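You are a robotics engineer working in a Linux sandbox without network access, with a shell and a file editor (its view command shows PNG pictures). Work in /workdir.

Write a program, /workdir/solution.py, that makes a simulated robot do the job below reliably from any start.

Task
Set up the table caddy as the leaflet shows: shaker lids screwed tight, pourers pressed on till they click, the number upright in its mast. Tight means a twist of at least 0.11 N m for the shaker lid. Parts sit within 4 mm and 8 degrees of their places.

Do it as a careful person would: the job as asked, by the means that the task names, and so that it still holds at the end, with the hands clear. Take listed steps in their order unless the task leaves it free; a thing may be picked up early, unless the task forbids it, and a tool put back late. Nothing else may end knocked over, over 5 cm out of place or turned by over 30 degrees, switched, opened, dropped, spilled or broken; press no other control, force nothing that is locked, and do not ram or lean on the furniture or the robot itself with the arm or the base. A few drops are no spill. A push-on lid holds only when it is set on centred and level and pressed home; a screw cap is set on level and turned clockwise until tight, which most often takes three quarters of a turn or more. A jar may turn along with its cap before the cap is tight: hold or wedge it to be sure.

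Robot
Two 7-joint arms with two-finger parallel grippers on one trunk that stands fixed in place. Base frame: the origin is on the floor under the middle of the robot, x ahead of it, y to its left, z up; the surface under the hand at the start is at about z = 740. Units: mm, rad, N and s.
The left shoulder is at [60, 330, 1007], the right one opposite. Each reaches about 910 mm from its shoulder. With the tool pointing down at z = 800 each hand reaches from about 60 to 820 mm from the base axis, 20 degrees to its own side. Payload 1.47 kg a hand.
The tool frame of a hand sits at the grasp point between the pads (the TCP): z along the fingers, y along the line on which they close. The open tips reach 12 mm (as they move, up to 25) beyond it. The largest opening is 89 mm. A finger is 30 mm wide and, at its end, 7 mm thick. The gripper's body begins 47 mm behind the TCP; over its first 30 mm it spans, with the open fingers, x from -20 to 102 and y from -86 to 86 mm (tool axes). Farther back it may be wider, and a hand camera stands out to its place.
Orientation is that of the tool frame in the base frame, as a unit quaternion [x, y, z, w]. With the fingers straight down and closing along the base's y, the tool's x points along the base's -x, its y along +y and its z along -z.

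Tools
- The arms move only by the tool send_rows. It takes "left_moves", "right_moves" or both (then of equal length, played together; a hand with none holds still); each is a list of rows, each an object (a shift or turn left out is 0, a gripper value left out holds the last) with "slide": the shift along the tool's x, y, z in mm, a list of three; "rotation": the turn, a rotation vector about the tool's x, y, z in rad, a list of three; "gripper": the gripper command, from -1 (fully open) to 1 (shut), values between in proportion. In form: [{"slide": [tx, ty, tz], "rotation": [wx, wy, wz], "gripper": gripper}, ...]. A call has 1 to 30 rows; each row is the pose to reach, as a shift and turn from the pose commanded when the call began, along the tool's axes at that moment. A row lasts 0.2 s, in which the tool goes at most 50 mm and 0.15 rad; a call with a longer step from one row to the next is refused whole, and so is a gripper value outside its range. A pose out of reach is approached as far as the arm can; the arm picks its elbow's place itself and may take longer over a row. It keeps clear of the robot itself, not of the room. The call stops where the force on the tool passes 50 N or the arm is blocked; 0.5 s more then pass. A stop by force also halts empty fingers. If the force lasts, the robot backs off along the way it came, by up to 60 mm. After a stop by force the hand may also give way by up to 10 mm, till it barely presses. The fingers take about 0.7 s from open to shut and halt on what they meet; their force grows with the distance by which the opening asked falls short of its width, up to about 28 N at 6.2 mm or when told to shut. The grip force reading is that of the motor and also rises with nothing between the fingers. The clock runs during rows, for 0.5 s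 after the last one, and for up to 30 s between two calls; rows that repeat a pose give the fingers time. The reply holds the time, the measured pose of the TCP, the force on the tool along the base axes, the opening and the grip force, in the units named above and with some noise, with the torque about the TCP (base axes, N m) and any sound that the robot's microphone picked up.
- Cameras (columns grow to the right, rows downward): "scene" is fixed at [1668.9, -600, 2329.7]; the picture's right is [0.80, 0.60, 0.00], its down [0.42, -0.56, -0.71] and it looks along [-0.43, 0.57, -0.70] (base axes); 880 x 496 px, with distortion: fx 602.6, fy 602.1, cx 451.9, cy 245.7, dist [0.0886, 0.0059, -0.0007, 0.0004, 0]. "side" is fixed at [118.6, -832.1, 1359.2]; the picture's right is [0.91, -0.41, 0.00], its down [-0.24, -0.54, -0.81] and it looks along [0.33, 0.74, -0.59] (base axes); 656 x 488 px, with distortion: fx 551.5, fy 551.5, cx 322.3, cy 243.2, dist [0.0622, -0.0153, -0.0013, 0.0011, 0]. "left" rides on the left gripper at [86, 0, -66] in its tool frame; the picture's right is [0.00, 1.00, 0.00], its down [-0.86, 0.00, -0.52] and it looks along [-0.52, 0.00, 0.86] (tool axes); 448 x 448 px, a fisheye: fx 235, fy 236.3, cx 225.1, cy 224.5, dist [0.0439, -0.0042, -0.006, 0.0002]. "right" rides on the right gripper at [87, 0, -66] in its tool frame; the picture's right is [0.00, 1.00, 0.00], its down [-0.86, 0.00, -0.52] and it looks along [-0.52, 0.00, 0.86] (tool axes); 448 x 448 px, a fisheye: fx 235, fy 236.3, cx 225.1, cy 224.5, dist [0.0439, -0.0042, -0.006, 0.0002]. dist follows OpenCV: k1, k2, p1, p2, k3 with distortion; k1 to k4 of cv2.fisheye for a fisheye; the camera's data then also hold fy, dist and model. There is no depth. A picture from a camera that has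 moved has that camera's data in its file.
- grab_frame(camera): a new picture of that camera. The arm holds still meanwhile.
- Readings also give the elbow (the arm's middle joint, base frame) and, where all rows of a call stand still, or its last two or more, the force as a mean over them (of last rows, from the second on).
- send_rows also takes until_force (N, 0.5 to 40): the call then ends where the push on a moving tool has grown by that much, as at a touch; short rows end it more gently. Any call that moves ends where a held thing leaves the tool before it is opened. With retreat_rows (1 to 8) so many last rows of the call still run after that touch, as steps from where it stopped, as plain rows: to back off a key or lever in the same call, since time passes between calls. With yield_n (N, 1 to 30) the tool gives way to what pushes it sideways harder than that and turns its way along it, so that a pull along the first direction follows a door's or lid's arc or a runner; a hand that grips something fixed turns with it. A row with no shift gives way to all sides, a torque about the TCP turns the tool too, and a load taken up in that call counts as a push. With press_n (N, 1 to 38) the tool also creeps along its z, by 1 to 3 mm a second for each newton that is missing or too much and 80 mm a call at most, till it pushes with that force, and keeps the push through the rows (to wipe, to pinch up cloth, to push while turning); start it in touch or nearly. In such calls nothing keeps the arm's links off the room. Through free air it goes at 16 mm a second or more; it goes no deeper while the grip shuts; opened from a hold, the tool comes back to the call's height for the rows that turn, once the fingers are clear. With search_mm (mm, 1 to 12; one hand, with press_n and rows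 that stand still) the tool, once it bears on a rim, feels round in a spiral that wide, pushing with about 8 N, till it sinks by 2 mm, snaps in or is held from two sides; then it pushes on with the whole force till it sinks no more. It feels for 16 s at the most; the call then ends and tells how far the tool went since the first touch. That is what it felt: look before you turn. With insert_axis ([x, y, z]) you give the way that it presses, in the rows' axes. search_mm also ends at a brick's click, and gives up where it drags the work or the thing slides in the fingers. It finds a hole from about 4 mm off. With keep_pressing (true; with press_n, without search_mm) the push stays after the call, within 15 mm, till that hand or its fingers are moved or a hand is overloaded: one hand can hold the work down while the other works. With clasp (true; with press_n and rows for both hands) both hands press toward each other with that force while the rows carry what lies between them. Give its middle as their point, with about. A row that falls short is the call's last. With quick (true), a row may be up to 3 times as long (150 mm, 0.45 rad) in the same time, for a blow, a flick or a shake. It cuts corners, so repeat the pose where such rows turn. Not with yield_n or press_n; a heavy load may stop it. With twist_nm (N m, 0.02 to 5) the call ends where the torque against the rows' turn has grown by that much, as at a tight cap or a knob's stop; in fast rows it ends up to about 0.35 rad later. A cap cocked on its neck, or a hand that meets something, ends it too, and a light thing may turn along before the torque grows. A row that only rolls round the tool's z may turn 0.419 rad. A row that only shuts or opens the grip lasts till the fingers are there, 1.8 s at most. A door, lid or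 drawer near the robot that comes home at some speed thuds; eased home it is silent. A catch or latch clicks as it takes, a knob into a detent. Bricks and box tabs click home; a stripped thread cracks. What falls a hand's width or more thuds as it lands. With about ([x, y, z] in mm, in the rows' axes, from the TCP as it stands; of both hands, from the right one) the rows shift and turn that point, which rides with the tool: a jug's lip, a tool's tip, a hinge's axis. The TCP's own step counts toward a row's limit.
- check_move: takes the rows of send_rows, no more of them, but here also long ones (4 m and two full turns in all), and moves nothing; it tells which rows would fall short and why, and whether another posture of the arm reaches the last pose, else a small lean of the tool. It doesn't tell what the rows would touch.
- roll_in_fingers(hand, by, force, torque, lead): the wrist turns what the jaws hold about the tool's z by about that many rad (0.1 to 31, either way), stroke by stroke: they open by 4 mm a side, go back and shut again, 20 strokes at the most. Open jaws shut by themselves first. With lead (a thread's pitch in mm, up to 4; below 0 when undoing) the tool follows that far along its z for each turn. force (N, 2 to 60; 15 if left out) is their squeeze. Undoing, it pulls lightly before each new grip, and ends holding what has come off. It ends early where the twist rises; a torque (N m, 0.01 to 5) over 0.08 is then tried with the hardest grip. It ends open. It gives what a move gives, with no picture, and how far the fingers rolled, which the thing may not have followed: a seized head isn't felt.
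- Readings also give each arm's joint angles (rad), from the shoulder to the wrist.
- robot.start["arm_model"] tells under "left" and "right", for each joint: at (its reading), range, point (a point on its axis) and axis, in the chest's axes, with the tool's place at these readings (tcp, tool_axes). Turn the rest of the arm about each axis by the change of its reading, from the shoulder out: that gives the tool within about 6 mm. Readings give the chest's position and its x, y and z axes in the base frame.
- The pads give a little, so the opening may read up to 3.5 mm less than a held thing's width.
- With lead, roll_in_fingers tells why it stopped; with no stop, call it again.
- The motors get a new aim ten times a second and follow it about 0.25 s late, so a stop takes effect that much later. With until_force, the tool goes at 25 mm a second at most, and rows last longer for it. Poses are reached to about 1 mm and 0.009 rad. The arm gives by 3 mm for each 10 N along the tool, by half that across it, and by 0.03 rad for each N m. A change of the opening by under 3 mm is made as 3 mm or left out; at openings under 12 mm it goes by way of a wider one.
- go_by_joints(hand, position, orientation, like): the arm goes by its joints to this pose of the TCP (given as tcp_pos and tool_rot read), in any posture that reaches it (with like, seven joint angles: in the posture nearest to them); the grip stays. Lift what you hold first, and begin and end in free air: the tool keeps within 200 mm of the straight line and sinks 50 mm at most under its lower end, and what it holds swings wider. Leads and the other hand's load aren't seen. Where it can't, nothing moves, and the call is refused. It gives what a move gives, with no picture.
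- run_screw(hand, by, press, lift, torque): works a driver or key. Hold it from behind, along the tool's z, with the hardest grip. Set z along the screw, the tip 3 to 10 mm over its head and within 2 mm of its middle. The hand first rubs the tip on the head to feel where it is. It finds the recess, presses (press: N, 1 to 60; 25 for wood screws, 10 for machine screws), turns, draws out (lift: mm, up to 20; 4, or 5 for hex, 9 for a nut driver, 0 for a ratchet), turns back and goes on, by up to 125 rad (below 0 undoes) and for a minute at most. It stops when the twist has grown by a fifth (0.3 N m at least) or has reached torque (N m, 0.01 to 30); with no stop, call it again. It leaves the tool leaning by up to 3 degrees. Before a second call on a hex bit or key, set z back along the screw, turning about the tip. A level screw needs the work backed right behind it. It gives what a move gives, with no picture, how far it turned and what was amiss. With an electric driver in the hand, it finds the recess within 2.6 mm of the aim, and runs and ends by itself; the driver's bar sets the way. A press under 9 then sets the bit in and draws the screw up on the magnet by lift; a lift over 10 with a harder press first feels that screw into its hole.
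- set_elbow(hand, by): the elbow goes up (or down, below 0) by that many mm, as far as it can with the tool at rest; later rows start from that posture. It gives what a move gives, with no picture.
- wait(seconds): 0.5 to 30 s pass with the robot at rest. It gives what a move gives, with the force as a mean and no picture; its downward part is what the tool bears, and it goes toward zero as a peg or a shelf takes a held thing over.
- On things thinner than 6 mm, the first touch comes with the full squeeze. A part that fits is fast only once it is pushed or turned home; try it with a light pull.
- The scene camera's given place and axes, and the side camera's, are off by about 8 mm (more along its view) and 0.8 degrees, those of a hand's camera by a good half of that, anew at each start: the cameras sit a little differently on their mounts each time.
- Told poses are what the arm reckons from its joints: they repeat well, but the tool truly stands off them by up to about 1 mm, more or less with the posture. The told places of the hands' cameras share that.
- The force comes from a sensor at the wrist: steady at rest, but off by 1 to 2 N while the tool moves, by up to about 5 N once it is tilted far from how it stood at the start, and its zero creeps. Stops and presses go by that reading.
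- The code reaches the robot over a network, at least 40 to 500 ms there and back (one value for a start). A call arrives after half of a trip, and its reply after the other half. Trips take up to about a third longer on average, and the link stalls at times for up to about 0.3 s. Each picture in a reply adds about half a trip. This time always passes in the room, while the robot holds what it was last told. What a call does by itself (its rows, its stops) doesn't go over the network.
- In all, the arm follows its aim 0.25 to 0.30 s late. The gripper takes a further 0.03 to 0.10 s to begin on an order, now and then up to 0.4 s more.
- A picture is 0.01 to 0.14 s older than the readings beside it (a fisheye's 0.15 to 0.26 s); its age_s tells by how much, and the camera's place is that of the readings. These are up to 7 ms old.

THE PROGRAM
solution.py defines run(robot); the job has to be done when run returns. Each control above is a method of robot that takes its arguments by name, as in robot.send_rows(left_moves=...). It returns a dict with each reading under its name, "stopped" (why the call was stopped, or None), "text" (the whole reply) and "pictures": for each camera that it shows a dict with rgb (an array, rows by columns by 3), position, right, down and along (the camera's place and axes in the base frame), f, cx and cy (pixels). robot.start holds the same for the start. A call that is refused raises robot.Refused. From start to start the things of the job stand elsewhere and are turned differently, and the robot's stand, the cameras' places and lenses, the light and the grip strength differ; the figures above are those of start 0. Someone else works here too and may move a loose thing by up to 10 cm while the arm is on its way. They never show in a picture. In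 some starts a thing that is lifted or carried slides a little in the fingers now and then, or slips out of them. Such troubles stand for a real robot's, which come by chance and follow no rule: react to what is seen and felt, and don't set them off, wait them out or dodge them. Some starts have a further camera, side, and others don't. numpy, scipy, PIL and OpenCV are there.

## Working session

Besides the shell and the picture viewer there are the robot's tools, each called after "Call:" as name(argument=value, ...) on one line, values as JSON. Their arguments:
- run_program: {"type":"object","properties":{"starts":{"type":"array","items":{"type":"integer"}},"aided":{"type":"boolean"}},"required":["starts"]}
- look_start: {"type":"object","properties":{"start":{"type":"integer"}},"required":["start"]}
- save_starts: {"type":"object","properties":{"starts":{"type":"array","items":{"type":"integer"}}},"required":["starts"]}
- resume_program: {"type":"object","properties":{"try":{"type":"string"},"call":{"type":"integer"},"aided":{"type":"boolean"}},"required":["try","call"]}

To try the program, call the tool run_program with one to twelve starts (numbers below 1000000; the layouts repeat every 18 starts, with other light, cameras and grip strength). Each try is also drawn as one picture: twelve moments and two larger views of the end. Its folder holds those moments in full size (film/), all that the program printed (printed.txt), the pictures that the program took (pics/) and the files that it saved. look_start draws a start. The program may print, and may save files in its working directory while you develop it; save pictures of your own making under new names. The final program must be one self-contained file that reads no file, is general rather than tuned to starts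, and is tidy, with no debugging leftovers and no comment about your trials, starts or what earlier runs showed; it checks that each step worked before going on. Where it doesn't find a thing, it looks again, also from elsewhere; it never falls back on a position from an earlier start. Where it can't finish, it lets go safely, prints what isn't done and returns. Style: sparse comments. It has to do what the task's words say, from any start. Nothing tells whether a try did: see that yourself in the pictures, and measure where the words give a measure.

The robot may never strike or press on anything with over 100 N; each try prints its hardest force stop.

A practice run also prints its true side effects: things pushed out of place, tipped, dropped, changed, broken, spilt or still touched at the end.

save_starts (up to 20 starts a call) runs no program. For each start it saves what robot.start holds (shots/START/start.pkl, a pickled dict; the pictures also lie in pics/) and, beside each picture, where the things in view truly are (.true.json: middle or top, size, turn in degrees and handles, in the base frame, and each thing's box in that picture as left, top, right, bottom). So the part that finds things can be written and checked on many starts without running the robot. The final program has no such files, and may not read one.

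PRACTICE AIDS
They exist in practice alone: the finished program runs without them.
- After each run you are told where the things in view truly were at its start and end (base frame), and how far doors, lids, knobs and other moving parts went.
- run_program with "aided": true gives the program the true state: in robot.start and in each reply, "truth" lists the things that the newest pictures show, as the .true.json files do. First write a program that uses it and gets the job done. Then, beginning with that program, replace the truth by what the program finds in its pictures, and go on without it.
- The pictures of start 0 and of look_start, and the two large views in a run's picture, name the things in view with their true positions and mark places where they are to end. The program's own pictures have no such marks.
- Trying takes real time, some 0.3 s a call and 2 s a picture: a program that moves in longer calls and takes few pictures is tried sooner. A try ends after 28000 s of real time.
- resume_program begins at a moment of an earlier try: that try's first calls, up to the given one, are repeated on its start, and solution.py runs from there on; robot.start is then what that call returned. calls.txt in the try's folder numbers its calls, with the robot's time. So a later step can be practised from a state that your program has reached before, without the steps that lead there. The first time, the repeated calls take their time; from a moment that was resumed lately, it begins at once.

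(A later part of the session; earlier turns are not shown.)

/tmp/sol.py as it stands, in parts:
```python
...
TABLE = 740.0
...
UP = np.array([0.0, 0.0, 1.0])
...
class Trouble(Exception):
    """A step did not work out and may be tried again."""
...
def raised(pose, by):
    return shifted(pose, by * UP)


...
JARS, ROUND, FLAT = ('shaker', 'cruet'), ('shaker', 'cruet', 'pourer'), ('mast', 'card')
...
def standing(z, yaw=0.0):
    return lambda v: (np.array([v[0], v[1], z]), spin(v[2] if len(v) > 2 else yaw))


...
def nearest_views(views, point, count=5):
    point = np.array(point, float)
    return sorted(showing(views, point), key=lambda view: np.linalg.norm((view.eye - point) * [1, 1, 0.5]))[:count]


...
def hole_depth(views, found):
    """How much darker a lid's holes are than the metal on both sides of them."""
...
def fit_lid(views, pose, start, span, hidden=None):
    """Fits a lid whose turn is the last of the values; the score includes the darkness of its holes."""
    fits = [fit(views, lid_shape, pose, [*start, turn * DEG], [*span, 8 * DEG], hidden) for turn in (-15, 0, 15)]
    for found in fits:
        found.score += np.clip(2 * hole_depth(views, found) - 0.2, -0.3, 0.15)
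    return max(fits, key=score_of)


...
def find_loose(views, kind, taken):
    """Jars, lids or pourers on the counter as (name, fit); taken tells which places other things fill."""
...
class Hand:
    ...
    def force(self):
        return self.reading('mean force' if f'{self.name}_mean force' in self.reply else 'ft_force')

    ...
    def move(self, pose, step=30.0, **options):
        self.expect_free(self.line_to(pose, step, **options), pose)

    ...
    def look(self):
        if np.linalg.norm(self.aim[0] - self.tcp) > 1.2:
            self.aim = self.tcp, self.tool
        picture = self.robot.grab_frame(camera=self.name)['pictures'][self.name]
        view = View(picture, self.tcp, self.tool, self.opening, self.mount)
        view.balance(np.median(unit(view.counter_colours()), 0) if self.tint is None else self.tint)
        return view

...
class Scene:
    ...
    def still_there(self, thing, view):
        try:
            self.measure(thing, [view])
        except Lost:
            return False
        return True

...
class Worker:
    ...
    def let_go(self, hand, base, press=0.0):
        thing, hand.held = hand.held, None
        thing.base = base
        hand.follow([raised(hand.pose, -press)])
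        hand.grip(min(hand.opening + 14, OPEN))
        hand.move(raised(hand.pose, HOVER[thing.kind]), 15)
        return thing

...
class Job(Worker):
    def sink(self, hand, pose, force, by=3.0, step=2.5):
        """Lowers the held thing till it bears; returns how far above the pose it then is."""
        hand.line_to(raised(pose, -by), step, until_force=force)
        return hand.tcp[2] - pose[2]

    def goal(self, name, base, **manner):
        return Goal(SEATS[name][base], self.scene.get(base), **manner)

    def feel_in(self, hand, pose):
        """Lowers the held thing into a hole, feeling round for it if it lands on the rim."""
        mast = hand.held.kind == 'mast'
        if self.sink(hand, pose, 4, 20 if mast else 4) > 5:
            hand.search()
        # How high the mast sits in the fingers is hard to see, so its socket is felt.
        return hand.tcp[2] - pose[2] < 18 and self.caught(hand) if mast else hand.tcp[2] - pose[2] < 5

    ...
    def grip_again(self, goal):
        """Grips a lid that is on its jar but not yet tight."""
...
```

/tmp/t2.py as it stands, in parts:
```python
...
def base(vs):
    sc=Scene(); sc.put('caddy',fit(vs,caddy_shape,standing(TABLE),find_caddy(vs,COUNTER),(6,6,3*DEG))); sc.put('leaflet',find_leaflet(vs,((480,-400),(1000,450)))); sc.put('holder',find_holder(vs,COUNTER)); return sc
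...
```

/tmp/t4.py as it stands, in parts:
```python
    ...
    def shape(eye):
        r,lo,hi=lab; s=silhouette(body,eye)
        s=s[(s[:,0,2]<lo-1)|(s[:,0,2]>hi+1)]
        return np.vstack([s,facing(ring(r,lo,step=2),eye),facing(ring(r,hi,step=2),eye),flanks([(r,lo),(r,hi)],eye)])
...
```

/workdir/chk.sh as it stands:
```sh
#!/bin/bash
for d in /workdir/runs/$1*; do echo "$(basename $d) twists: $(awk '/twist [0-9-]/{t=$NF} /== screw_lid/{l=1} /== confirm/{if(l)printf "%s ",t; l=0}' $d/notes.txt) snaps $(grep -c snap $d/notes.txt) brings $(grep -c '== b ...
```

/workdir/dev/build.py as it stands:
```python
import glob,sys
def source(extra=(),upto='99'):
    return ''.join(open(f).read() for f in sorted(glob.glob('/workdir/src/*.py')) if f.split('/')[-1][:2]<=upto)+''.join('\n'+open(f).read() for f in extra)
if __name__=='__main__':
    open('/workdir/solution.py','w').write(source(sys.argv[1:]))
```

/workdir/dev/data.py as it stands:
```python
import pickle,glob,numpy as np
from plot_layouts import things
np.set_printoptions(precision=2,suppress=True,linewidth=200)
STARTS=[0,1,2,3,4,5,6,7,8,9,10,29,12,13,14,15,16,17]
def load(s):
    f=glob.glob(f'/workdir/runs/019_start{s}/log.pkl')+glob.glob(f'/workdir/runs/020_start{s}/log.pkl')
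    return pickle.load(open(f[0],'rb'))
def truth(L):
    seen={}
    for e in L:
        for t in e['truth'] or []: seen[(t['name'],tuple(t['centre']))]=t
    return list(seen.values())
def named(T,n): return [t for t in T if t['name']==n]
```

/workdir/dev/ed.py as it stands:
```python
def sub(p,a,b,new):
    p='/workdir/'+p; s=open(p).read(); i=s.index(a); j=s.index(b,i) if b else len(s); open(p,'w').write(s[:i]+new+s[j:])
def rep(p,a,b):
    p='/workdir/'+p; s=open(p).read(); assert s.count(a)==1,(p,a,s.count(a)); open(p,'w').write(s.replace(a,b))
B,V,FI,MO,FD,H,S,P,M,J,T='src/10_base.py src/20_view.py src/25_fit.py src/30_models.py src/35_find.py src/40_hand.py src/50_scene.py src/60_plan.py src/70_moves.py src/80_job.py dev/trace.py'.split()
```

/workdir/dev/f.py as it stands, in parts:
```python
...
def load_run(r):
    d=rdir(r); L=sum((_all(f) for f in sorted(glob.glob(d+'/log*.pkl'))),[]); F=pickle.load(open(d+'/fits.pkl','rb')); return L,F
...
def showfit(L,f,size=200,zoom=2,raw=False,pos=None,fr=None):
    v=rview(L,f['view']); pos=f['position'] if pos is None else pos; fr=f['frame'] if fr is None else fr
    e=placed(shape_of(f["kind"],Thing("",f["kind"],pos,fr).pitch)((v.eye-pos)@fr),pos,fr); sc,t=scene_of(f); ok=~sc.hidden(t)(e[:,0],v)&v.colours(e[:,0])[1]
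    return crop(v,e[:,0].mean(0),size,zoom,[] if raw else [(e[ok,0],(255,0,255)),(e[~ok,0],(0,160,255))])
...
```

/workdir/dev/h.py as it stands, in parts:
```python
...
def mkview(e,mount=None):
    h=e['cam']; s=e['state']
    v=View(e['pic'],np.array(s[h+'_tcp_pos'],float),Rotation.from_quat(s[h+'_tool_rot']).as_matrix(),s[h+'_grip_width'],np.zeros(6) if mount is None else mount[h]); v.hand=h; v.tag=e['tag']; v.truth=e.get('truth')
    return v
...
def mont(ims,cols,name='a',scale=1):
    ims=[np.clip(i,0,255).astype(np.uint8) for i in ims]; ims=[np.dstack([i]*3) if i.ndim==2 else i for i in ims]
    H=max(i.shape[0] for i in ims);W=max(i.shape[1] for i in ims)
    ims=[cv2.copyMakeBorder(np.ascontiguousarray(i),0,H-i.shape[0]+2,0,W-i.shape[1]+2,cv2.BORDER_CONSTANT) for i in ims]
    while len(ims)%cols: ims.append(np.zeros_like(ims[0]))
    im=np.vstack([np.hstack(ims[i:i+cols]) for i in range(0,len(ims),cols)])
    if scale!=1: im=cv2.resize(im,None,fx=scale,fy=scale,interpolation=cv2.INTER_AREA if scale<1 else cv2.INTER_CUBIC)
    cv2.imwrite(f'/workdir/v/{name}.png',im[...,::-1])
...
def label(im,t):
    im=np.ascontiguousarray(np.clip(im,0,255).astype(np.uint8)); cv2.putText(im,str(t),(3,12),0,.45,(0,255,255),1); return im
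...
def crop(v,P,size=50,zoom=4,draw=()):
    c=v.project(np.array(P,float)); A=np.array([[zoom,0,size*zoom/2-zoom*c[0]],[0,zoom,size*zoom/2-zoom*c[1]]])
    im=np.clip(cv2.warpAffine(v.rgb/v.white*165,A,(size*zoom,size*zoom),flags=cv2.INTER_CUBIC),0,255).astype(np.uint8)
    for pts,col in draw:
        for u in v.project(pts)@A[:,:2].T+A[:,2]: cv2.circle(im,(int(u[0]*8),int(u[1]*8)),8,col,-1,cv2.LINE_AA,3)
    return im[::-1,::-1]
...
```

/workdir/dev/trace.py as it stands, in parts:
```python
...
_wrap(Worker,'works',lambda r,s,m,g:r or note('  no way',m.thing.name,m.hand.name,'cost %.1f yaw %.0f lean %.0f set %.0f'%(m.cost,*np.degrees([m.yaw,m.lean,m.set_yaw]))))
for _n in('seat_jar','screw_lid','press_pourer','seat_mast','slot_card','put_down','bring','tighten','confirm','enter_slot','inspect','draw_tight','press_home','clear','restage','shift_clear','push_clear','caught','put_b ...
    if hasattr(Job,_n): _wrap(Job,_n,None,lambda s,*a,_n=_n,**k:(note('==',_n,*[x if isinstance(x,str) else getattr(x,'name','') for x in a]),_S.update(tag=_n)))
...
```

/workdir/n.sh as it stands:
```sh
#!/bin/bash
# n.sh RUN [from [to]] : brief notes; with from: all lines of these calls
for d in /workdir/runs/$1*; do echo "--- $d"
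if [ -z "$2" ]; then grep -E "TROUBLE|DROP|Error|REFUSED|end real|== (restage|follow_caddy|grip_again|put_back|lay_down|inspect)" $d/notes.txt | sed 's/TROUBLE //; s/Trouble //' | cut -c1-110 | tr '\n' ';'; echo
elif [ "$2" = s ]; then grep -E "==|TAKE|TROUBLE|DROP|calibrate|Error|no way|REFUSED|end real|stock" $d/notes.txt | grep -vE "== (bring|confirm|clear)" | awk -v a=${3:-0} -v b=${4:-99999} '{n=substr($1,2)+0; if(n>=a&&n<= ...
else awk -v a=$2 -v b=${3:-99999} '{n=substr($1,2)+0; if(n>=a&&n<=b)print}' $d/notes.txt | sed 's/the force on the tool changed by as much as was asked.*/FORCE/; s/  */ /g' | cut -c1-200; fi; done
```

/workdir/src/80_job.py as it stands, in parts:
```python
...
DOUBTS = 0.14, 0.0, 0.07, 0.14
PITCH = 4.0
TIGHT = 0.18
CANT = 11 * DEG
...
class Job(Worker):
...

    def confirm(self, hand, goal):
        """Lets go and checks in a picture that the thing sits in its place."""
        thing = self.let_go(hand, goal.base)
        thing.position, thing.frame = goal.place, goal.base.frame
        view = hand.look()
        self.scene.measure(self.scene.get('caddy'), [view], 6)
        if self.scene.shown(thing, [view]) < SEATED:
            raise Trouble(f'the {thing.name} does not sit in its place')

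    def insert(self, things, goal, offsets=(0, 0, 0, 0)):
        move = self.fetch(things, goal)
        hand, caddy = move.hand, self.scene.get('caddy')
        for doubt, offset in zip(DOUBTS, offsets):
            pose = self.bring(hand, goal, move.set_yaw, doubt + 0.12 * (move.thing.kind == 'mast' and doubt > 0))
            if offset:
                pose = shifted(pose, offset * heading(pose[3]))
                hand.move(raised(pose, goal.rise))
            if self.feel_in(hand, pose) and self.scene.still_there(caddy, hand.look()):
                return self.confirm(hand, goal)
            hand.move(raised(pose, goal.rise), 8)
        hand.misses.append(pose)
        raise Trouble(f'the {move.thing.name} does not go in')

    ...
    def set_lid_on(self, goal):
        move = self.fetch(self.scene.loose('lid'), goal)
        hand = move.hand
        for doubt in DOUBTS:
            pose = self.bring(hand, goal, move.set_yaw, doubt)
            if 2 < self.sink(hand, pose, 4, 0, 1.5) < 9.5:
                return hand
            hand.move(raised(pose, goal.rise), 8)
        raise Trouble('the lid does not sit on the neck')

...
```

View /workdir/v/a.png

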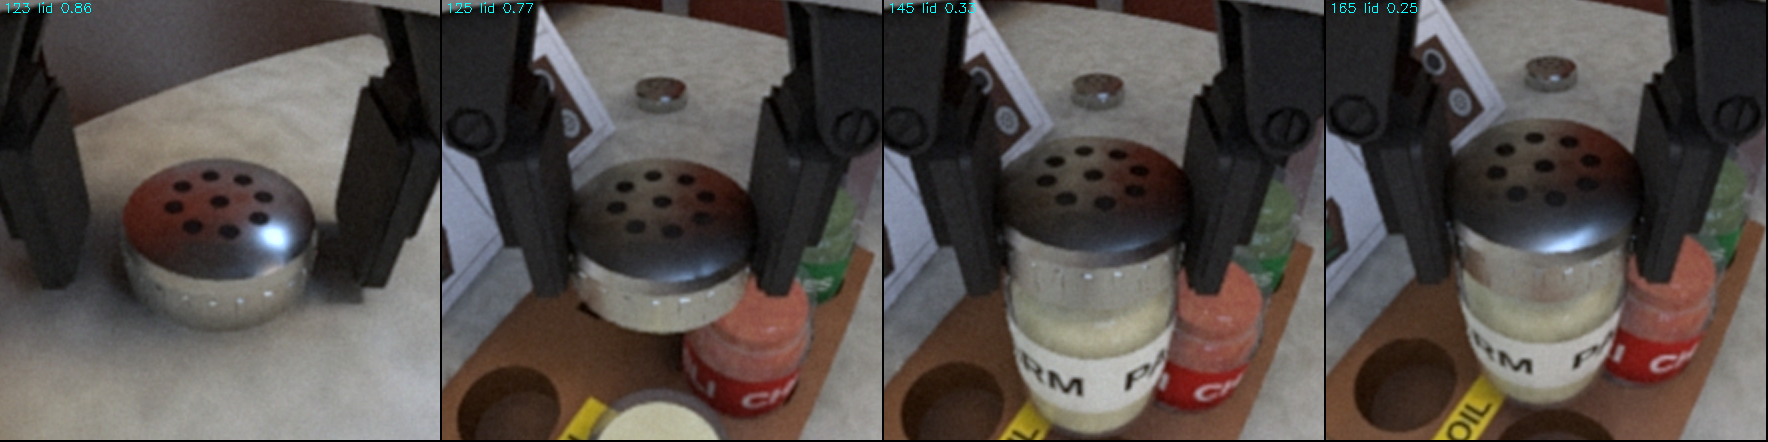

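```bash
cd /workdir/dev && cat > /tmp/e.py <<'E'
from ed import *
sub(J,"            if 2 < self.sink(hand, pose, 4, 0, 1.5) < 9.5:","        raise Trouble('the lid does not sit on","""            free = hand.force
            if abs(self.sink(hand, pose, 4, 0, 1.5) - THREAD) < 2.5:
                return hand
            if self.holds_fast(hand, free):
                lid = self.let_go(hand, goal.base)
                lid.position, lid.frame = goal.place + (THREAD - 1.5) * UP, goal.base.frame
                return self.grip_again(goal)
            hand.move(raised(pose, goal.rise), 8)
""")
rep(J,"    def confirm(self, hand, goal):",'''    def holds_fast(self, hand, free):
        """Whether a jar's weight comes along with a short lift of its cap; if so, both are lowered again."""
        pose = hand.pose
        hand.move(raised(pose, 9), 3)
        if hand.force[2] > free[2] - 0.8:
            return False
        self.sink(hand, pose, 3, 1, 1.5)
        return True

    def confirm(self, hand, goal):''')
rep(J,"""            if self.feel_in(hand, pose) and self.scene.still_there(caddy, hand.look()):
                return self.confirm(hand, goal)
""","""            free = hand.force
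            seated = self.feel_in(hand, pose) and self.scene.still_there(caddy, hand.look())
            if seated or goal.base.kind in JARS and self.holds_fast(hand, free):
                return self.confirm(hand, goal)
""")
rep(J,"PITCH = 4.0\n","PITCH, THREAD = 4.0, 7.0\n")
rep(T,"'lay_down')","'lay_down','holds_fast')")
E
PYTHONPATH=.:$PYTHONPATH python3 /tmp/e.py; cd ..; python3 dev/build.py dev/trace.py; for r in 044_start174 044_start164; do grep -A4 -E "until_force': 4\}" runs/$r/notes.txt | grep -B4 "== bring" | sed 's/ j .*//' | cut -c1-130 | head -8; done; grep -c "mean force" runs/048_start189/calls.txt; grep -n "Tz" dev/trace.py | cut -c1-60
```

```text
[241 504s]    > r 1 {'g': -0.34} [ 547.6 -137.4  842.8] 60.1 -16.0 F [-0.1, 0.7, -0.5] Tz 0.0 w 60.1
--
[351 731s]    > r 17 {'until_force': 4} [ 552.2 -203.6  847.9] -50.0 24.4 F [0.0, 0.7, 0.3] Tz -0.03 w 46.0
[352 733s]    > r 4  [ 551.7 -204.3  859.1] -50.0 24.4 F [0.1, 0.5, -0.4] Tz -0.04 w 46.0
[352 733s] == bring right   
[380 639s]    > r 1 {'g': -0.34} [578.   14.9 839. ] -40.2 -0.1 F [0.4, -0.4, -0.5] Tz 0.0 w 60.0
--
[439 747s]    > r 17 {'until_force': 4} [646.8  18.9 848.2] 39.9 8.1 F [0.3, -0.2, -0.1] Tz 0.02 w 46.8
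[440 748s]    > r 4  [646.1  16.4 856.2] 40.4 7.7 F [0.4, -0.3, -0.7] Tz 0.02 w 46.8
[440 748s] == bring right   
0
22:                note('   >',h[0],len(rows),o or '',np.arr
```

Call:
run_program(starts=[189,196,197,198,199,200,201,202])

```text
start 189: the program ran to its end; ended at 1233 s after 767 calls; force stops 0; side effects: none; picture: runs/049_start189/film.png
truly, at the start (base frame, mm): table caddy middle [672.0, -42.0, 756.0], turned -91.0 degrees; cheese shaker middle [481.0, 7.0, 777.0], turned 160.0 degrees; chili shaker middle [585.0, 366.0, 777.0], turned 129.0 degrees; herb shaker middle [715.0, 173.0, 777.0], turned -41.0 degrees; oil cruet middle [793.0, 273.0, 793.0], turned 173.0 degrees; vinegar cruet middle [592.0, 150.0, 793.0], turned 120.0 degrees; number mast middle [638.0, -214.0, 815.0], turned -88.0 degrees; table number card middle [642.0, -299.0, 776.0], turned -88.0 degrees; shaker lid middle [512.0, -441.0, 749.0], turned 38.0 degrees; shaker lid middle [620.0, -447.0, 749.0], turned -30.0 degrees; shaker lid middle [810.0, -284.0, 749.0], turned 9.0 degrees; pourer middle [541.0, -158.0, 755.0], turned 162.0 degrees; pourer middle [547.0, -239.0, 755.0], turned 55.0 degrees; number holder middle [640.0, -259.0, 751.0], turned -88.0 degrees
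truly, at the end (base frame, mm): table caddy middle [669.0, -43.0, 756.0], turned -93.0 degrees; cheese shaker middle [639.0, 28.0, 785.0], turned 121.0 degrees; chili shaker middle [634.0, -40.0, 785.0], turned 120.0 degrees; herb shaker middle [632.0, -108.0, 785.0], turned -86.0 degrees; oil cruet middle [710.0, 23.0, 801.0], turned 171.0 degrees; vinegar cruet middle [704.0, -112.0, 801.0], turned 80.0 degrees; number mast middle [707.0, -44.0, 818.0], turned -93.0 degrees; table number card middle [707.0, -45.0, 907.0], turned -93.0 degrees; shaker lid middle [634.0, -40.0, 819.0], turned -99.0 degrees; shaker lid middle [639.0, 28.0, 819.0], turned -178.0 degrees; shaker lid middle [632.0, -108.0, 819.0], turned 108.0 degrees; pourer middle [710.0, 23.0, 863.0], turned 142.0 degrees; pourer middle [704.0, -112.0, 863.0], turned -82.0 degrees; portion collar middle [540.0, 480.0, 746.0], turned -90.0 degrees; portion collar middle [540.0, 545.0, 746.0], turned -90.0 degrees; guide bush middle [550.0, 620.0, 747.0], turned -90.0 degrees
Trouble: the pourer slipped out of the hand

start 196: the program ran to its end; ended at 979 s after 585 calls; force stops 0; side effects: none; picture: runs/049_start196/film.png
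truly, at the start (base frame, mm): table caddy middle [525.0, -142.0, 756.0], turned -92.0 degrees; cheese shaker middle [432.0, 80.0, 777.0], turned -168.0 degrees; chili shaker middle [379.0, -81.0, 777.0], turned 109.0 degrees; herb shaker middle [455.0, 227.0, 777.0], turned 50.0 degrees; oil cruet middle [592.0, 167.0, 793.0], turned -15.0 degrees; vinegar cruet middle [643.0, -149.0, 793.0], turned -96.0 degrees; number mast middle [567.0, -349.0, 815.0], turned -96.0 degrees; table number card middle [558.0, -434.0, 776.0], turned -96.0 degrees; shaker lid middle [390.0, -518.0, 749.0], turned -91.0 degrees; shaker lid middle [373.0, -221.0, 749.0], turned 50.0 degrees; shaker lid middle [545.0, -557.0, 749.0], turned -152.0 degrees; pourer middle [710.0, -511.0, 755.0], turned 90.0 degrees; pourer middle [653.0, -300.0, 755.0], turned 86.0 degrees; number holder middle [562.0, -394.0, 751.0], turned -96.0 degrees; pump knob middle [540.0, 335.0, 751.0], turned -90.0 degrees; caddy leaflet middle [796.0, -48.0, 873.0], turned -87.0 degrees
truly, at the end (base frame, mm): table caddy middle [526.0, -142.0, 756.0], turned -92.0 degrees; cheese shaker middle [493.0, -73.0, 785.0], turned 168.0 degrees; chili shaker middle [491.0, -141.0, 785.0], turned 98.0 degrees; herb shaker middle [489.0, -208.0, 785.0], turned 33.0 degrees; oil cruet middle [565.0, -74.0, 801.0], turned -15.0 degrees; vinegar cruet middle [560.0, -211.0, 801.0], turned -95.0 degrees; number mast middle [563.0, -142.0, 818.0], turned -92.0 degrees; table number card middle [563.0, -142.0, 907.0], turned -92.0 degrees; shaker lid middle [489.0, -208.0, 819.0], turned -143.0 degrees; shaker lid middle [493.0, -73.0, 819.0], turned -155.0 degrees; shaker lid middle [491.0, -141.0, 819.0], turned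 83.0 degrees; pourer middle [565.0, -74.0, 863.0], turned -51.0 degrees; pourer middle [560.0, -211.0, 863.0], turned -50.0 degrees; portion collar middle [440.0, 445.0, 746.0], turned -90.0 degrees; portion collar middle [440.0, 380.0, 746.0], turned -90.0 degrees; guide bush middle [450.0, 520.0, 747.0], turned -90.0 degrees

start 197: the program ran to its end; ended at 1198 s after 685 calls; force stops 0; side effects: none; picture: runs/049_start197/film.png
truly, at the start (base frame, mm): table caddy middle [651.0, -31.0, 756.0], turned -97.0 degrees; cheese shaker middle [547.0, 135.0, 777.0], turned -6.0 degrees; chili shaker middle [497.0, 210.0, 777.0], turned 177.0 degrees; herb shaker middle [467.0, 104.0, 777.0], turned -14.0 degrees; oil cruet middle [633.0, 167.0, 793.0], turned 150.0 degrees; vinegar cruet middle [727.0, 251.0, 793.0], turned 134.0 degrees; number mast middle [709.0, -274.0, 815.0], turned -90.0 degrees; table number card middle [708.0, -359.0, 776.0], turned -90.0 degrees; shaker lid middle [552.0, -273.0, 749.0], turned 34.0 degrees; shaker lid middle [598.0, -188.0, 749.0], turned -107.0 degrees; shaker lid middle [439.0, 28.0, 749.0], turned -64.0 degrees; pourer middle [625.0, -433.0, 755.0], turned 94.0 degrees; pourer middle [516.0, -58.0, 755.0], turned 149.0 degrees
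truly, at the end (base frame, mm): table caddy middle [649.0, -32.0, 756.0], turned -98.0 degrees; cheese shaker middle [624.0, 40.0, 785.0], turned -20.0 degrees; chili shaker middle [613.0, -26.0, 785.0], turned -65.0 degrees; herb shaker middle [605.0, -94.0, 785.0], turned -46.0 degrees; oil cruet middle [696.0, 30.0, 801.0], turned 141.0 degrees; vinegar cruet middle [676.0, -104.0, 801.0], turned 154.0 degrees; number mast middle [686.0, -37.0, 818.0], turned -98.0 degrees; table number card middle [688.0, -38.0, 907.0], turned -98.0 degrees; shaker lid middle [613.0, -26.0, 819.0], turned -16.0 degrees; shaker lid middle [605.0, -94.0, 819.0], turned -118.0 degrees; shaker lid middle [624.0, 40.0, 819.0], turned 108.0 degrees; pourer middle [696.0, 30.0, 863.0], turned 147.0 degrees; pourer middle [676.0, -104.0, 863.0], turned -100.0 degrees; portion collar middle [540.0, 430.0, 746.0], turned -90.0 degrees; portion collar middle [540.0, 495.0, 746.0], turned -90.0 degrees; guide bush middle [550.0, 570.0, 747.0], turned -90.0 degrees
Trouble: the chili is not where it was

start 198: the program ran to its end; ended at 1274 s after 626 calls; force stops 0; side effects: none; picture: runs/049_start198/film.png
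truly, at the start (base frame, mm): table caddy middle [349.0, -108.0, 756.0], turned 173.0 degrees; cheese shaker middle [357.0, 268.0, 777.0], turned 34.0 degrees; chili shaker middle [524.0, 119.0, 777.0], turned 66.0 degrees; herb shaker middle [332.0, 129.0, 777.0], turned -65.0 degrees; oil cruet middle [370.0, 25.0, 793.0], turned 67.0 degrees; vinegar cruet middle [510.0, -9.0, 793.0], turned -47.0 degrees; number mast middle [503.0, -245.0, 815.0], turned -96.0 degrees; table number card middle [494.0, -330.0, 776.0], turned -96.0 degrees; shaker lid middle [322.0, -335.0, 749.0], turned -35.0 degrees; shaker lid middle [577.0, -235.0, 749.0], turned 84.0 degrees; shaker lid middle [410.0, -291.0, 749.0], turned -101.0 degrees; pourer middle [300.0, -265.0, 755.0], turned 7.0 degrees; pourer middle [383.0, -478.0, 755.0], turned 168.0 degrees; caddy leaflet middle [692.0, 30.0, 873.0], turned -88.0 degrees; number holder middle [499.0, -290.0, 751.0], turned -96.0 degrees
truly, at the end (base frame, mm): table caddy middle [349.0, -110.0, 756.0], turned 172.0 degrees; cheese shaker middle [421.0, -85.0, 785.0], turned 24.0 degrees; chili shaker middle [353.0, -77.0, 785.0], turned 40.0 degrees; herb shaker middle [286.0, -67.0, 785.0], turned -177.0 degrees; oil cruet middle [412.0, -157.0, 801.0], turned 66.0 degrees; vinegar cruet middle [278.0, -137.0, 801.0], turned -47.0 degrees; number mast middle [344.0, -148.0, 818.0], turned 172.0 degrees; table number card middle [345.0, -147.0, 907.0], turned -8.0 degrees; shaker lid middle [353.0, -77.0, 819.0], turned -162.0 degrees; shaker lid middle [421.0, -85.0, 819.0], turned -73.0 degrees; shaker lid middle [286.0, -67.0, 819.0], turned 38.0 degrees; pourer middle [412.0, -157.0, 863.0], turned -135.0 degrees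; pourer middle [278.0, -137.0, 863.0], turned -57.0 degrees; portion collar middle [340.0, 480.0, 746.0], turned -90.0 degrees; portion collar middle [340.0, 545.0, 746.0], turned -90.0 degrees; pump knob middle [440.0, 435.0, 751.0], turned -90.0 degrees

start 199: the program ran to its end; ended at 1406 s after 725 calls; force stops 0; side effects: none; picture: runs/049_start199/film.png
truly, at the start (base frame, mm): table caddy middle [629.0, -37.0, 756.0], turned -91.0 degrees; cheese shaker middle [749.0, -54.0, 777.0], turned 104.0 degrees; chili shaker middle [596.0, 263.0, 777.0], turned 101.0 degrees; herb shaker middle [720.0, 145.0, 777.0], turned 130.0 degrees; oil cruet middle [488.0, -92.0, 793.0], turned 13.0 degrees; vinegar cruet middle [559.0, 170.0, 793.0], turned -119.0 degrees; number mast middle [722.0, -267.0, 815.0], turned -110.0 degrees; table number card middle [693.0, -346.0, 776.0], turned -110.0 degrees; shaker lid middle [441.0, 86.0, 749.0], turned -144.0 degrees; shaker lid middle [574.0, -315.0, 749.0], turned 63.0 degrees; shaker lid middle [483.0, -210.0, 749.0], turned -44.0 degrees; pourer middle [466.0, -442.0, 755.0], turned -171.0 degrees; pourer middle [572.0, -199.0, 755.0], turned -145.0 degrees; number holder middle [707.0, -309.0, 751.0], turned -110.0 degrees
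truly, at the end (base frame, mm): table caddy middle [626.0, -37.0, 756.0], turned -90.0 degrees; cheese shaker middle [593.0, 32.0, 785.0], turned -14.0 degrees; chili shaker middle [592.0, -37.0, 785.0], turned 43.0 degrees; herb shaker middle [590.0, -105.0, 785.0], turned 78.0 degrees; oil cruet middle [665.0, 30.0, 801.0], turned 13.0 degrees; vinegar cruet middle [664.0, -105.0, 801.0], turned -148.0 degrees; number mast middle [664.0, -37.0, 818.0], turned -91.0 degrees; table number card middle [663.0, -38.0, 907.0], turned -91.0 degrees; shaker lid middle [593.0, 32.0, 819.0], turned -53.0 degrees; shaker lid middle [592.0, -37.0, 819.0], turned -143.0 degrees; shaker lid middle [590.0, -105.0, 819.0], turned -95.0 degrees; pourer middle [664.0, -105.0, 863.0], turned -83.0 degrees; pourer middle [665.0, 30.0, 863.0], turned 158.0 degrees; portion collar middle [540.0, 480.0, 746.0], turned -90.0 degrees; portion collar middle [540.0, 545.0, 746.0], turned -90.0 degrees; guide bush middle [550.0, 620.0, 747.0], turned -90.0 degrees
Trouble: the chili is not where it was

start 200: the program ran to its end; ended at 1318 s after 723 calls; force stops 0; side effects: none; picture: runs/049_start200/film.png
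truly, at the start (base frame, mm): table caddy middle [580.0, 44.0, 756.0], turned 3.0 degrees; cheese shaker middle [564.0, -154.0, 777.0], turned 171.0 degrees; chili shaker middle [623.0, 349.0, 777.0], turned -175.0 degrees; herb shaker middle [654.0, -143.0, 777.0], turned 123.0 degrees; oil cruet middle [704.0, 274.0, 793.0], turned 93.0 degrees; vinegar cruet middle [753.0, 166.0, 793.0], turned -63.0 degrees; number mast middle [719.0, -248.0, 815.0], turned -79.0 degrees; table number card middle [735.0, -332.0, 776.0], turned -79.0 degrees; shaker lid middle [504.0, -320.0, 749.0], turned -142.0 degrees; shaker lid middle [501.0, -416.0, 749.0], turned -140.0 degrees; shaker lid middle [610.0, -361.0, 749.0], turned 131.0 degrees; pourer middle [530.0, -247.0, 755.0], turned 161.0 degrees; pourer middle [746.0, -98.0, 755.0], turned -55.0 degrees; number holder middle [727.0, -292.0, 751.0], turned -79.0 degrees; pump knob middle [640.0, 435.0, 751.0], turned -90.0 degrees
truly, at the end (base frame, mm): table caddy middle [580.0, 43.0, 756.0], turned 3.0 degrees; cheese shaker middle [514.0, 4.0, 785.0], turned 148.0 degrees; chili shaker middle [583.0, 8.0, 785.0], turned 171.0 degrees; herb shaker middle [650.0, 13.0, 785.0], turned 14.0 degrees; oil cruet middle [511.0, 77.0, 801.0], turned 104.0 degrees; vinegar cruet middle [647.0, 83.0, 801.0], turned -113.0 degrees; number mast middle [578.0, 79.0, 818.0], turned 3.0 degrees; table number card middle [578.0, 79.0, 907.0], turned 3.0 degrees; shaker lid middle [650.0, 13.0, 819.0], turned -129.0 degrees; shaker lid middle [583.0, 8.0, 819.0], turned 27.0 degrees; shaker lid middle [514.0, 4.0, 819.0], turned -71.0 degrees; pourer middle [647.0, 83.0, 863.0], turned 15.0 degrees; pourer middle [511.0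, 77.0, 863.0], turned 133.0 degrees; portion collar middle [540.0, 480.0, 746.0], turned -90.0 degrees; portion collar middle [540.0, 545.0, 746.0], turned -90.0 degrees; guide bush middle [550.0, 620.0, 747.0], turned -90.0 degrees
Trouble: the pourer slipped out of the hand

start 201: the program ran to its end; ended at 2001 s after 1260 calls; force stops 0; side effects: none; picture: runs/049_start201/film.png
truly, at the start (base frame, mm): table caddy middle [498.0, -48.0, 756.0], turned 88.0 degrees; cheese shaker middle [489.0, 168.0, 777.0], turned 15.0 degrees; chili shaker middle [412.0, 196.0, 777.0], turned -75.0 degrees; herb shaker middle [283.0, 123.0, 777.0], turned 125.0 degrees; oil cruet middle [359.0, 62.0, 793.0], turned 22.0 degrees; vinegar cruet middle [310.0, 210.0, 793.0], turned 14.0 degrees; number mast middle [505.0, -220.0, 815.0], turned -90.0 degrees; table number card middle [505.0, -305.0, 776.0], turned -90.0 degrees; shaker lid middle [330.0, -439.0, 749.0], turned -76.0 degrees; shaker lid middle [376.0, -269.0, 749.0], turned 50.0 degrees; shaker lid middle [328.0, -33.0, 749.0], turned 146.0 degrees; pourer middle [269.0, -279.0, 755.0], turned -43.0 degrees; pourer middle [627.0, -269.0, 755.0], turned 25.0 degrees; number holder middle [505.0, -265.0, 751.0], turned -90.0 degrees; caddy leaflet middle [688.0, 18.0, 873.0], turned -91.0 degrees
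truly, at the end (base frame, mm): table caddy middle [497.0, -47.0, 756.0], turned 89.0 degrees; cheese shaker middle [530.0, -117.0, 785.0], turned 77.0 degrees; chili shaker middle [531.0, -48.0, 785.0], turned -127.0 degrees; herb shaker middle [533.0, 20.0, 785.0], turned 105.0 degrees; oil cruet middle [359.0, 62.0, 793.0], turned 22.0 degrees; vinegar cruet middle [310.0, 210.0, 793.0], turned 14.0 degrees; number mast middle [505.0, -220.0, 815.0], turned -90.0 degrees; table number card middle [505.0, -305.0, 776.0], turned -90.0 degrees; shaker lid middle [531.0, -48.0, 819.0], turned -158.0 degrees; shaker lid middle [530.0, -117.0, 819.0], turned -81.0 degrees; shaker lid middle [317.0, -37.0, 749.0], turned -146.0 degrees; pourer middle [269.0, -279.0, 755.0], turned -43.0 degrees; pourer middle [627.0, -269.0, 755.0], turned 25.0 degrees; portion collar middle [340.0, 480.0, 746.0], turned -90.0 degrees; portion collar middle [340.0, 545.0, 746.0], turned -90.0 degrees; pump knob middle [440.0, 435.0, 751.0], turned -90.0 degrees
Trouble: not found: lid
Trouble: not found: lid
Trouble: not found: lid
Trouble: the lid is not where it was
Trouble: the lid is not where it was
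Trouble: the lid is not where it was
Trouble: the lid is not where it was
Trouble: the lid is not where it was
Trouble: the lid is not where it was
Trouble: the lid is not where it was
Trouble: the lid is not where it was
Not done: lid tight on the herbs; oil cruet in its well; vinegar cruet in its well; pourer clicked onto the oil; pourer clicked onto the vinegar; mast in its socket; number card in the mast; final check

start 202: the program ran to its end; ended at 1142 s after 652 calls; force stops 0; side effects: none; picture: runs/049_start202/film.png
truly, at the start (base frame, mm): table caddy middle [419.0, -40.0, 756.0], turned -150.0 degrees; cheese shaker middle [293.0, 213.0, 777.0], turned 8.0 degrees; chili shaker middle [376.0, 370.0, 777.0], turned -93.0 degrees; herb shaker middle [448.0, 259.0, 777.0], turned 90.0 degrees; oil cruet middle [361.0, 131.0, 793.0], turned -132.0 degrees; vinegar cruet middle [508.0, 146.0, 793.0], turned 117.0 degrees; number mast middle [430.0, -216.0, 815.0], turned -80.0 degrees; table number card middle [444.0, -300.0, 776.0], turned -80.0 degrees; shaker lid middle [300.0, -251.0, 749.0], turned 151.0 degrees; shaker lid middle [420.0, -445.0, 749.0], turned 55.0 degrees; shaker lid middle [630.0, -216.0, 749.0], turned -75.0 degrees; pourer middle [525.0, -316.0, 755.0], turned -115.0 degrees; pourer middle [303.0, -398.0, 755.0], turned -170.0 degrees; caddy leaflet middle [678.0, 62.0, 873.0], turned -88.0 degrees; number holder middle [437.0, -260.0, 751.0], turned -80.0 degrees
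truly, at the end (base frame, mm): table caddy middle [420.0, -41.0, 756.0], turned -150.0 degrees; cheese shaker middle [461.0, 24.0, 785.0], turned -3.0 degrees; chili shaker middle [402.0, -10.0, 785.0], turned -95.0 degrees; herb shaker middle [343.0, -46.0, 785.0], turned 74.0 degrees; oil cruet middle [498.0, -39.0, 801.0], turned -130.0 degrees; vinegar cruet middle [381.0, -107.0, 801.0], turned 117.0 degrees; number mast middle [439.0, -74.0, 818.0], turned -150.0 degrees; table number card middle [440.0, -73.0, 907.0], turned -151.0 degrees; shaker lid middle [461.0, 24.0, 819.0], turned -12.0 degrees; shaker lid middle [343.0, -46.0, 819.0], turned -69.0 degrees; shaker lid middle [402.0, -10.0, 819.0], turned -126.0 degrees; pourer middle [498.0, -39.0, 863.0], turned 24.0 degrees; pourer middle [381.0, -107.0, 863.0], turned 116.0 degrees; portion collar middle [340.0, 480.0, 746.0], turned -90.0 degrees; portion collar middle [340.0, 545.0, 746.0], turned -90.0 degrees; pump knob middle [440.0, 435.0, 751.0], turned -90.0 degrees
Trouble: the pourer is not where it was
```

```bash
cd /workdir; ./chk.sh 049; ./n.sh 049_start189; grep -c holds_fast runs/049*/notes.txt | tr '\n' ' '; ./n.sh 049_start201 s | grep -E "calibrate|TAKE lid|TROUBLE|stock" | sed -E 's/caddy\(.*card\*\([-0-9,]*\)/../' | cut -c1-150; grep -E "fit [0-9]+ lid" runs/049_start201/notes.txt | grep -v "(4, 4, 4" | tail -22 | cut -c1-120
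```

```text
049_start189 twists: 0.300 0.196 0.194  snaps 2 brings 12 searches 0 thuds 0 reach 0
049_start196 twists: 0.190 0.205 0.192  snaps 2 brings 12 searches 0 thuds 0 reach 0
049_start197 twists: 0.193 0.232 0.280  snaps 2 brings 12 searches 0 thuds 0 reach 0
049_start198 twists: 0.181 0.183 0.202  snaps 2 brings 12 searches 0 thuds 0 reach 0
049_start199 twists: 0.281 0.189 0.194  snaps 2 brings 12 searches 1 thuds 0 reach 0
049_start200 twists: 0.297 0.233 0.182  snaps 2 brings 12 searches 0 thuds 0 reach 0
049_start201 twists: 0.189 0.286  snaps 0 brings 5 searches 0 thuds 0 reach 0
049_start202 twists: 0.190 0.206 0.295  snaps 2 brings 12 searches 0 thuds 0 reach 0
--- /workdir/runs/049_start189
[421 724s] == restage pourer ;[464 788s] the pourer slipped out of the hand;[526 862s] == restage pourer ;[610 1001s] == restage pourer ;[749 1210s] == inspect;[767 1233s] end real 1433;
runs/049_start189/notes.txt:0 runs/049_start196/notes.txt:0 runs/049_start197/notes.txt:0 runs/049_start198/notes.txt:0 runs/049_start199/notes.txt:0 runs/049_start200/notes.txt:0 runs/049_start201/notes.txt:0 runs/049_start202/notes.txt:0 [36 47s] calibrate [-1.8  0.4 -9.7 -0.6 -0.1  0.1]
[67 88s] calibrate [ 1.8  4.  -0.4  0.  -0.2 -0.5]
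[67 88s] stock ['lid'] .. lid(329,-4
[67 88s] TROUBLE Trouble not found: lid
[131 190s] stock ['lid'] .. lid(328,-33) pourer/90(608,-278) pourer/90(253,-
[131 190s] TROUBLE Trouble not found: lid
[195 285s] stock ['lid'] .. lid(330,-440) pourer/90(609,-278) pourer/90(254,
[195 285s] TROUBLE Trouble not found: lid
[259 385s] stock [] ..
[342 530s] TAKE lid left cost 2.1 yaw -20 lean 16 set -60
[422 685s] TAKE lid right cost 3.2 yaw -10 lean -8 set 120
[496 820s] TAKE lid right cost 2.3 yaw 130 lean 48 set 500
[517 856s] TAKE lid right cost 1.6 yaw 140 lean 48 set 140
[524 868s] TROUBLE Lost the lid is not where it was
[594 950s] stock [] .. pourer/90(608,-278) p
[594 950s] TAKE lid right cost 2.3 yaw -20 lean 55 set 140
[619 1015s] TAKE lid right cost 1.6 yaw 140 lean 48 set 140
[626 1025s] TROUBLE Lost the lid is not where it was
[697 1110s] stock [] .. pourer/90(609,-278) 
[697 1110s] TAKE lid right cost 1.7 yaw 130 lean 48 set 140
[723 1173s] TAKE lid right cost 1.6 yaw 140 lean 48 set 140
[730 1184s] TROUBLE Lost the lid is not where it was
[801 1268s] stock [] caddy(497,-48) shelf(1028,10) cabinet(-2,-910) leaflet(593,18) holder(505,-265) chili*(531,-47) herbs*(534,19) cheese*(530,-116) 
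[801 1268s] TAKE lid right cost 2.2 yaw 130 lean 48 set 500
[828 1339s] TAKE lid right cost 1.6 yaw 140 lean 48 set 140
[835 1350s] TROUBLE Lost the lid is not where it was
[905 1434s] stock [] .. pourer/90(608,-278) 
[905 1434s] TAKE lid right cost 1.9 yaw 130 lean 48 set 500
[931 1493s] TAKE lid right cost 1.6 yaw 140 lean 48 set 140
[938 1504s] TROUBLE Lost the lid is not where it was
[1009 1588s] stock [] .. pourer/90(608,-278)
[1009 1588s] TAKE lid right cost 1.9 yaw 130 lean 48 set 140
[1035 1650s] TAKE lid right cost 1.6 yaw 140 lean 48 set 140
[1042 1660s] TROUBLE Lost the lid is not where it was
[1113 1746s] stock [] caddy(497,-48) shelf(1028,10) cabinet(-2,-910) leaflet(593,18) holder(505,-265) chili*(531,-47) herbs*(534,20) cheese*(530,-116)
[1113 1746s] TAKE lid right cost 1.9 yaw 130 lean 48 set 500
[1140 1815s] TAKE lid right cost 1.6 yaw 140 lean 48 set 140
[1147 1826s] TROUBLE Lost the lid is not where it was
[1217 1909s] stock [] .. pourer/90(608,-278)
[1217 1909s] TAKE lid right cost 1.9 yaw 130 lean 48 set 140
[1243 1976s] TAKE lid right cost 1.6 yaw 140 lean 48 set 140
[1250 1987s] TROUBLE Lost the lid is not where it was
[1024 1630s]   fit 441 lid v 156 (2.5, 2.5, 2.5, 0, 0, 0.0) score 0.40 seen 1.00 d [ 0.2 -0.1 -3.8] 
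[1042 1660s]   fit 442 lid v 157 (12, 12, 0, 0, 0, 12) score 0.03 seen 0.96 d [ 11.7 -10.5   0. ] 
[1042 1660s]   fit 443 lid v 157 (2.5, 2.5, 2.5, 0, 0, 2.0) score 0.04 seen 1.00 d [ 2.8 -2.1 -2.5] 
[1042 1660s]   fit 444 lid v 157 (2.5, 2.5, 2.5, 0, 0, 2.0) score 0.03 seen 0.93 d [ 14.2 -12.3  -2.5] 
[1126 1792s]   fit 470 lid v 171 (12, 12, 0, 0, 0, 0) score 0.36 seen 1.00 d [-1.1 -0.   0. ] 
[1126 1792s]   fit 471 lid v 171 (2.5, 2.5, 2.5, 0, 0, 0.0) score 0.50 seen 1.00 d [-1.1  0.6 -5.7] 
[1126 1792s]   fit 472 lid v 171 (2.5, 2.5, 2.5, 0, 0, 0.0) score 0.50 seen 1.00 d [-1.1  0.6 -5.7] 
[1129 1796s]   fit 473 lid v 172 (5, 5, 0, 0, 0, 0) score 0.34 seen 0.99 d [0.  2.2 0. ] 
[1129 1796s]   fit 474 lid v 172 (2.5, 2.5, 2.5, 0, 0, 0.0) score 0.40 seen 1.00 d [-0.2  1.1 -3.4] 
[1129 1796s]   fit 475 lid v 172 (2.5, 2.5, 2.5, 0, 0, 0.0) score 0.41 seen 1.00 d [-0.2  0.9 -3.5] 
[1147 1826s]   fit 476 lid v 173 (12, 12, 0, 0, 0, 12) score 0.06 seen 0.93 d [10.2 11.5  0. ] 
[1147 1826s]   fit 477 lid v 173 (2.5, 2.5, 2.5, 0, 0, 2.0) score 0.08 seen 1.00 d [ 1.1 -2.5 -2.5] 
[1147 1826s]   fit 478 lid v 173 (2.5, 2.5, 2.5, 0, 0, 2.0) score 0.06 seen 0.93 d [ 9.5 12.8 -2.3] 
[1229 1952s]   fit 504 lid v 187 (12, 12, 0, 0, 0, 0) score 0.32 seen 1.00 d [-1.9 -0.   0. ] 
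[1229 1952s]   fit 505 lid v 187 (2.5, 2.5, 2.5, 0, 0, 0.0) score 0.45 seen 1.00 d [-1.5  1.  -5.2] 
[1229 1952s]   fit 506 lid v 187 (2.5, 2.5, 2.5, 0, 0, 0.0) score 0.45 seen 1.00 d [-1.4  0.6 -5. ] 
[1232 1956s]   fit 507 lid v 188 (5, 5, 0, 0, 0, 0) score 0.31 seen 0.90 d [ 1.6 -4.   0. ] 
[1232 1956s]   fit 508 lid v 188 (2.5, 2.5, 2.5, 0, 0, 0.0) score 0.42 seen 1.00 d [ 0.4  0.6 -3.9] 
[1232 1956s]   fit 509 lid v 188 (2.5, 2.5, 2.5, 0, 0, 0.0) score 0.36 seen 0.99 d [-0.8 -2.3 -3.2] 
[1250 1987s]   fit 510 lid v 189 (12, 12, 0, 0, 0, 12) score 0.06 seen 0.98 d [ 3.5 12.1  0. ] 
[1250 1987s]   fit 511 lid v 189 (2.5, 2.5, 2.5, 0, 0, 2.0) score 0.05 seen 1.00 d [ 2.6 -1.9 -2.5] 
[1250 1987s]   fit 512 lid v 189 (2.5, 2.5, 2.5, 0, 0, 2.0) score 0.09 seen 0.89 d [ 3.6 14.3 -0. ] 
```

```bash
cd /workdir/dev && cat h.py | head -50; cat > /tmp/a.py <<'E'
from f import *
L,F=load_run('049_start201')
mount={c:[e['mount'] for e in L if e['cam']==c][-1] for c in ('left','right')}
def V(i):
    e=L[i]; v=mkview(e,mount); v.white=e['white']; v.index=i; return v
ims=[]
for lo in (1,14):
  views=[V(i) for i in range(lo,lo+12)]
  for p in ((330,-439),(376,-269),(328,-33)):
    near=nearest_views(views,(*p,755),4)
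    f=fit_lid(near[:3],standing(TABLE),p,(4,4)); hd=hole_depth(near[:3],f)
    print(lo,p,'score %.2f hole %.3f'%(f.score,hd),f.position,[ (v.index,L[v.index]['cam'][0],round(float(hole_depth([v],f)),2)) for v in near])
    for v in near: ims.append(label(crop(v,np.array([*p,755.]),50,4,[]),str(v.index)))
  sc=Scene(); 
  r=find_loose(views,'lid',lambda p:np.zeros(p.shape[:-1],bool)|(np.abs(p[...,0]-498)<80)&(np.abs(p[...,1]+48)<110)|(p[...,1]>30))
  print([(f.position[:2].round(),round(float(f.score),2)) for _,f in r])
for k in (471,474): ims.append(showfit(L,F[k],200,1,True)); ims.append(showfit(L,F[k],200,1))
mont(ims,8)
E
PYTHONPATH=.:$PYTHONPATH python3 /tmp/a.py
```

```text
import sys,time,pickle,glob
sys.path.insert(0,'/workdir/dev')
from build import source
from data import *
open('/tmp/sol.py','w').write(source()); sys.path.insert(0,'/tmp')
from sol import *
import sol
def mkview(e,mount=None):
    h=e['cam']; s=e['state']
    v=View(e['pic'],np.array(s[h+'_tcp_pos'],float),Rotation.from_quat(s[h+'_tool_rot']).as_matrix(),s[h+'_grip_width'],np.zeros(6) if mount is None else mount[h]); v.hand=h; v.tag=e['tag']; v.truth=e.get('truth')
    return v
def rload(r): return pickle.load(open(glob.glob(f'/workdir/runs/{r}*')[0]+'/log.pkl','rb'))
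def whiten(vs):
    for h in('left','right'):
        g=[v for v in vs if v.hand==h]
        if not g: continue
        c=np.vstack([v.counter_colours() for v in g]); tint=np.median(c/c.mean(1,keepdims=True),0)
        for v in g: v.balance(tint)
def mont(ims,cols,name='a',scale=1):
    ims=[np.clip(i,0,255).astype(np.uint8) for i in ims]; ims=[np.dstack([i]*3) if i.ndim==2 else i for i in ims]
    H=max(i.shape[0] for i in ims);W=max(i.shape[1] for i in ims)
    ims=[cv2.copyMakeBorder(np.ascontiguousarray(i),0,H-i.shape[0]+2,0,W-i.shape[1]+2,cv2.BORDER_CONSTANT) for i in ims]
    while len(ims)%cols: ims.append(np.zeros_like(ims[0]))
    im=np.vstack([np.hstack(ims[i:i+cols]) for i in range(0,len(ims),cols)])
    if scale!=1: im=cv2.resize(im,None,fx=scale,fy=scale,interpolation=cv2.INTER_AREA if scale<1 else cv2.INTER_CUBIC)
    cv2.imwrite(f'/workdir/v/{name}.png',im[...,::-1])
def top(a): return np.ascontiguousarray(a.swapaxes(0,1)[::-1,::-1])
def label(im,t):
    im=np.ascontiguousarray(np.clip(im,0,255).astype(np.uint8)); cv2.putText(im,str(t),(3,12),0,.45,(0,255,255),1); return im
def survey(s):
    M=pickle.load(open('/workdir/dev/mounts.pkl','rb'))[s]; L=load(s); vs=[mkview(e,M) for e in L[2:]]; whiten(vs); return vs,truth(L)
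def crop(v,P,size=50,zoom=4,draw=()):
    c=v.project(np.array(P,float)); A=np.array([[zoom,0,size*zoom/2-zoom*c[0]],[0,zoom,size*zoom/2-zoom*c[1]]])
    im=np.clip(cv2.warpAffine(v.rgb/v.white*165,A,(size*zoom,size*zoom),flags=cv2.INTER_CUBIC),0,255).astype(np.uint8)
    for pts,col in draw:
        for u in v.project(pts)@A[:,:2].T+A[:,2]: cv2.circle(im,(int(u[0]*8),int(u[1]*8)),8,col,-1,cv2.LINE_AA,3)
    return im[::-1,::-1]
def gn(views,outline,p,scale,wi=(4,3,2,2,1.5,1.5,1.5,1.5),damp=.3):
    p=np.array(p,float); scale=np.array(scale,float)
    for w in wi:
        J=[];O=[];Wt=[]
        for v in views:
            e,seen=outline(p,v); t=Trace(v,e,7); o,wt=t.nearest(w); wt=wt*seen
            J.append(np.stack([((v.project(outline(p+d,v)[0][:,0])-t.at)*t.normal).sum(1)*100 for d in np.diag(scale/100)],1)); O.append(o); Wt.append(wt)
        J=np.vstack(J);O=np.hstack(O);Wt=np.hstack(Wt); p+=scale*np.linalg.solve(J.T*Wt@J+damp*np.eye(len(p)),J.T*Wt@O)
    return p,np.sqrt((Wt*O**2).sum()/Wt.sum())
def views0(r,idx):
    M=pickle.load(open('/workdir/dev/mounts_ba.pkl','rb'))[0]; L=rload(r); vs=[mkview(L[i],M) for i in idx]
    for v in vs: v.balance(np.float32([174,148,119.5] if v.hand=='left' else [151,124,100]))
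    return vs
1 (330, -439) score 0.27 hole 0.036 [ 329.08 -438.09  740.  ] [(12, 'r', 0.27), (11, 'r', 0.08), (10, 'r', -0.0), (7, 'r', 0.01)]
1 (376, -269) score 0.15 hole 0.002 [ 375.09 -269.41  740.  ] [(11, 'r', -0.0), (9, 'r', 0.1), (12, 'r', 0.0), (10, 'r', -0.0)]
1 (328, -33) score 0.25 hole 0.002 [328.16 -33.74 740.  ] [(3, 'l', 0.91), (9, 'r', -0.0), (7, 'r', -0.0), (1, 'l', 0.47)]
[(array([ 329., -438.]), 0.4), (array([328., -34.]), 0.34), (array([ 375., -269.]), 0.25), (array([ 627., -270.]), 0.03), (array([ 255., -276.]), 0.03), (array([ 622., -123.]), 0.1), (array([ 519., -210.]), 0.05)]
14 (330, -439) score 0.23 hole 0.043 [ 329.55 -439.17  740.  ] [(25, 'r', -0.0), (24, 'r', 0.01), (23, 'r', 0.09), (20, 'r', 0.06)]
14 (376, -269) score 0.11 hole 0.000 [ 375.04 -269.24  740.  ] [(22, 'r', 0.16), (24, 'r', -0.0), (23, 'r', -0.0), (20, 'r', 0.15)]
14 (328, -33) score 0.68 hole 0.532 [328.46 -33.41 740.  ] [(20, 'r', -0.0), (14, 'l', 0.64), (16, 'l', 0.9), (21, 'r', -0.0)]
[(array([ 329., -439.]), 0.26), (array([328., -33.]), 0.63), (array([ 375., -269.]), 0.22), (array([ 609., -280.]), 0.13), (array([ 264., -271.]), 0.05), (array([ 615., -150.]), 0.11), (array([ 249., -559.]), 0.01)]
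```

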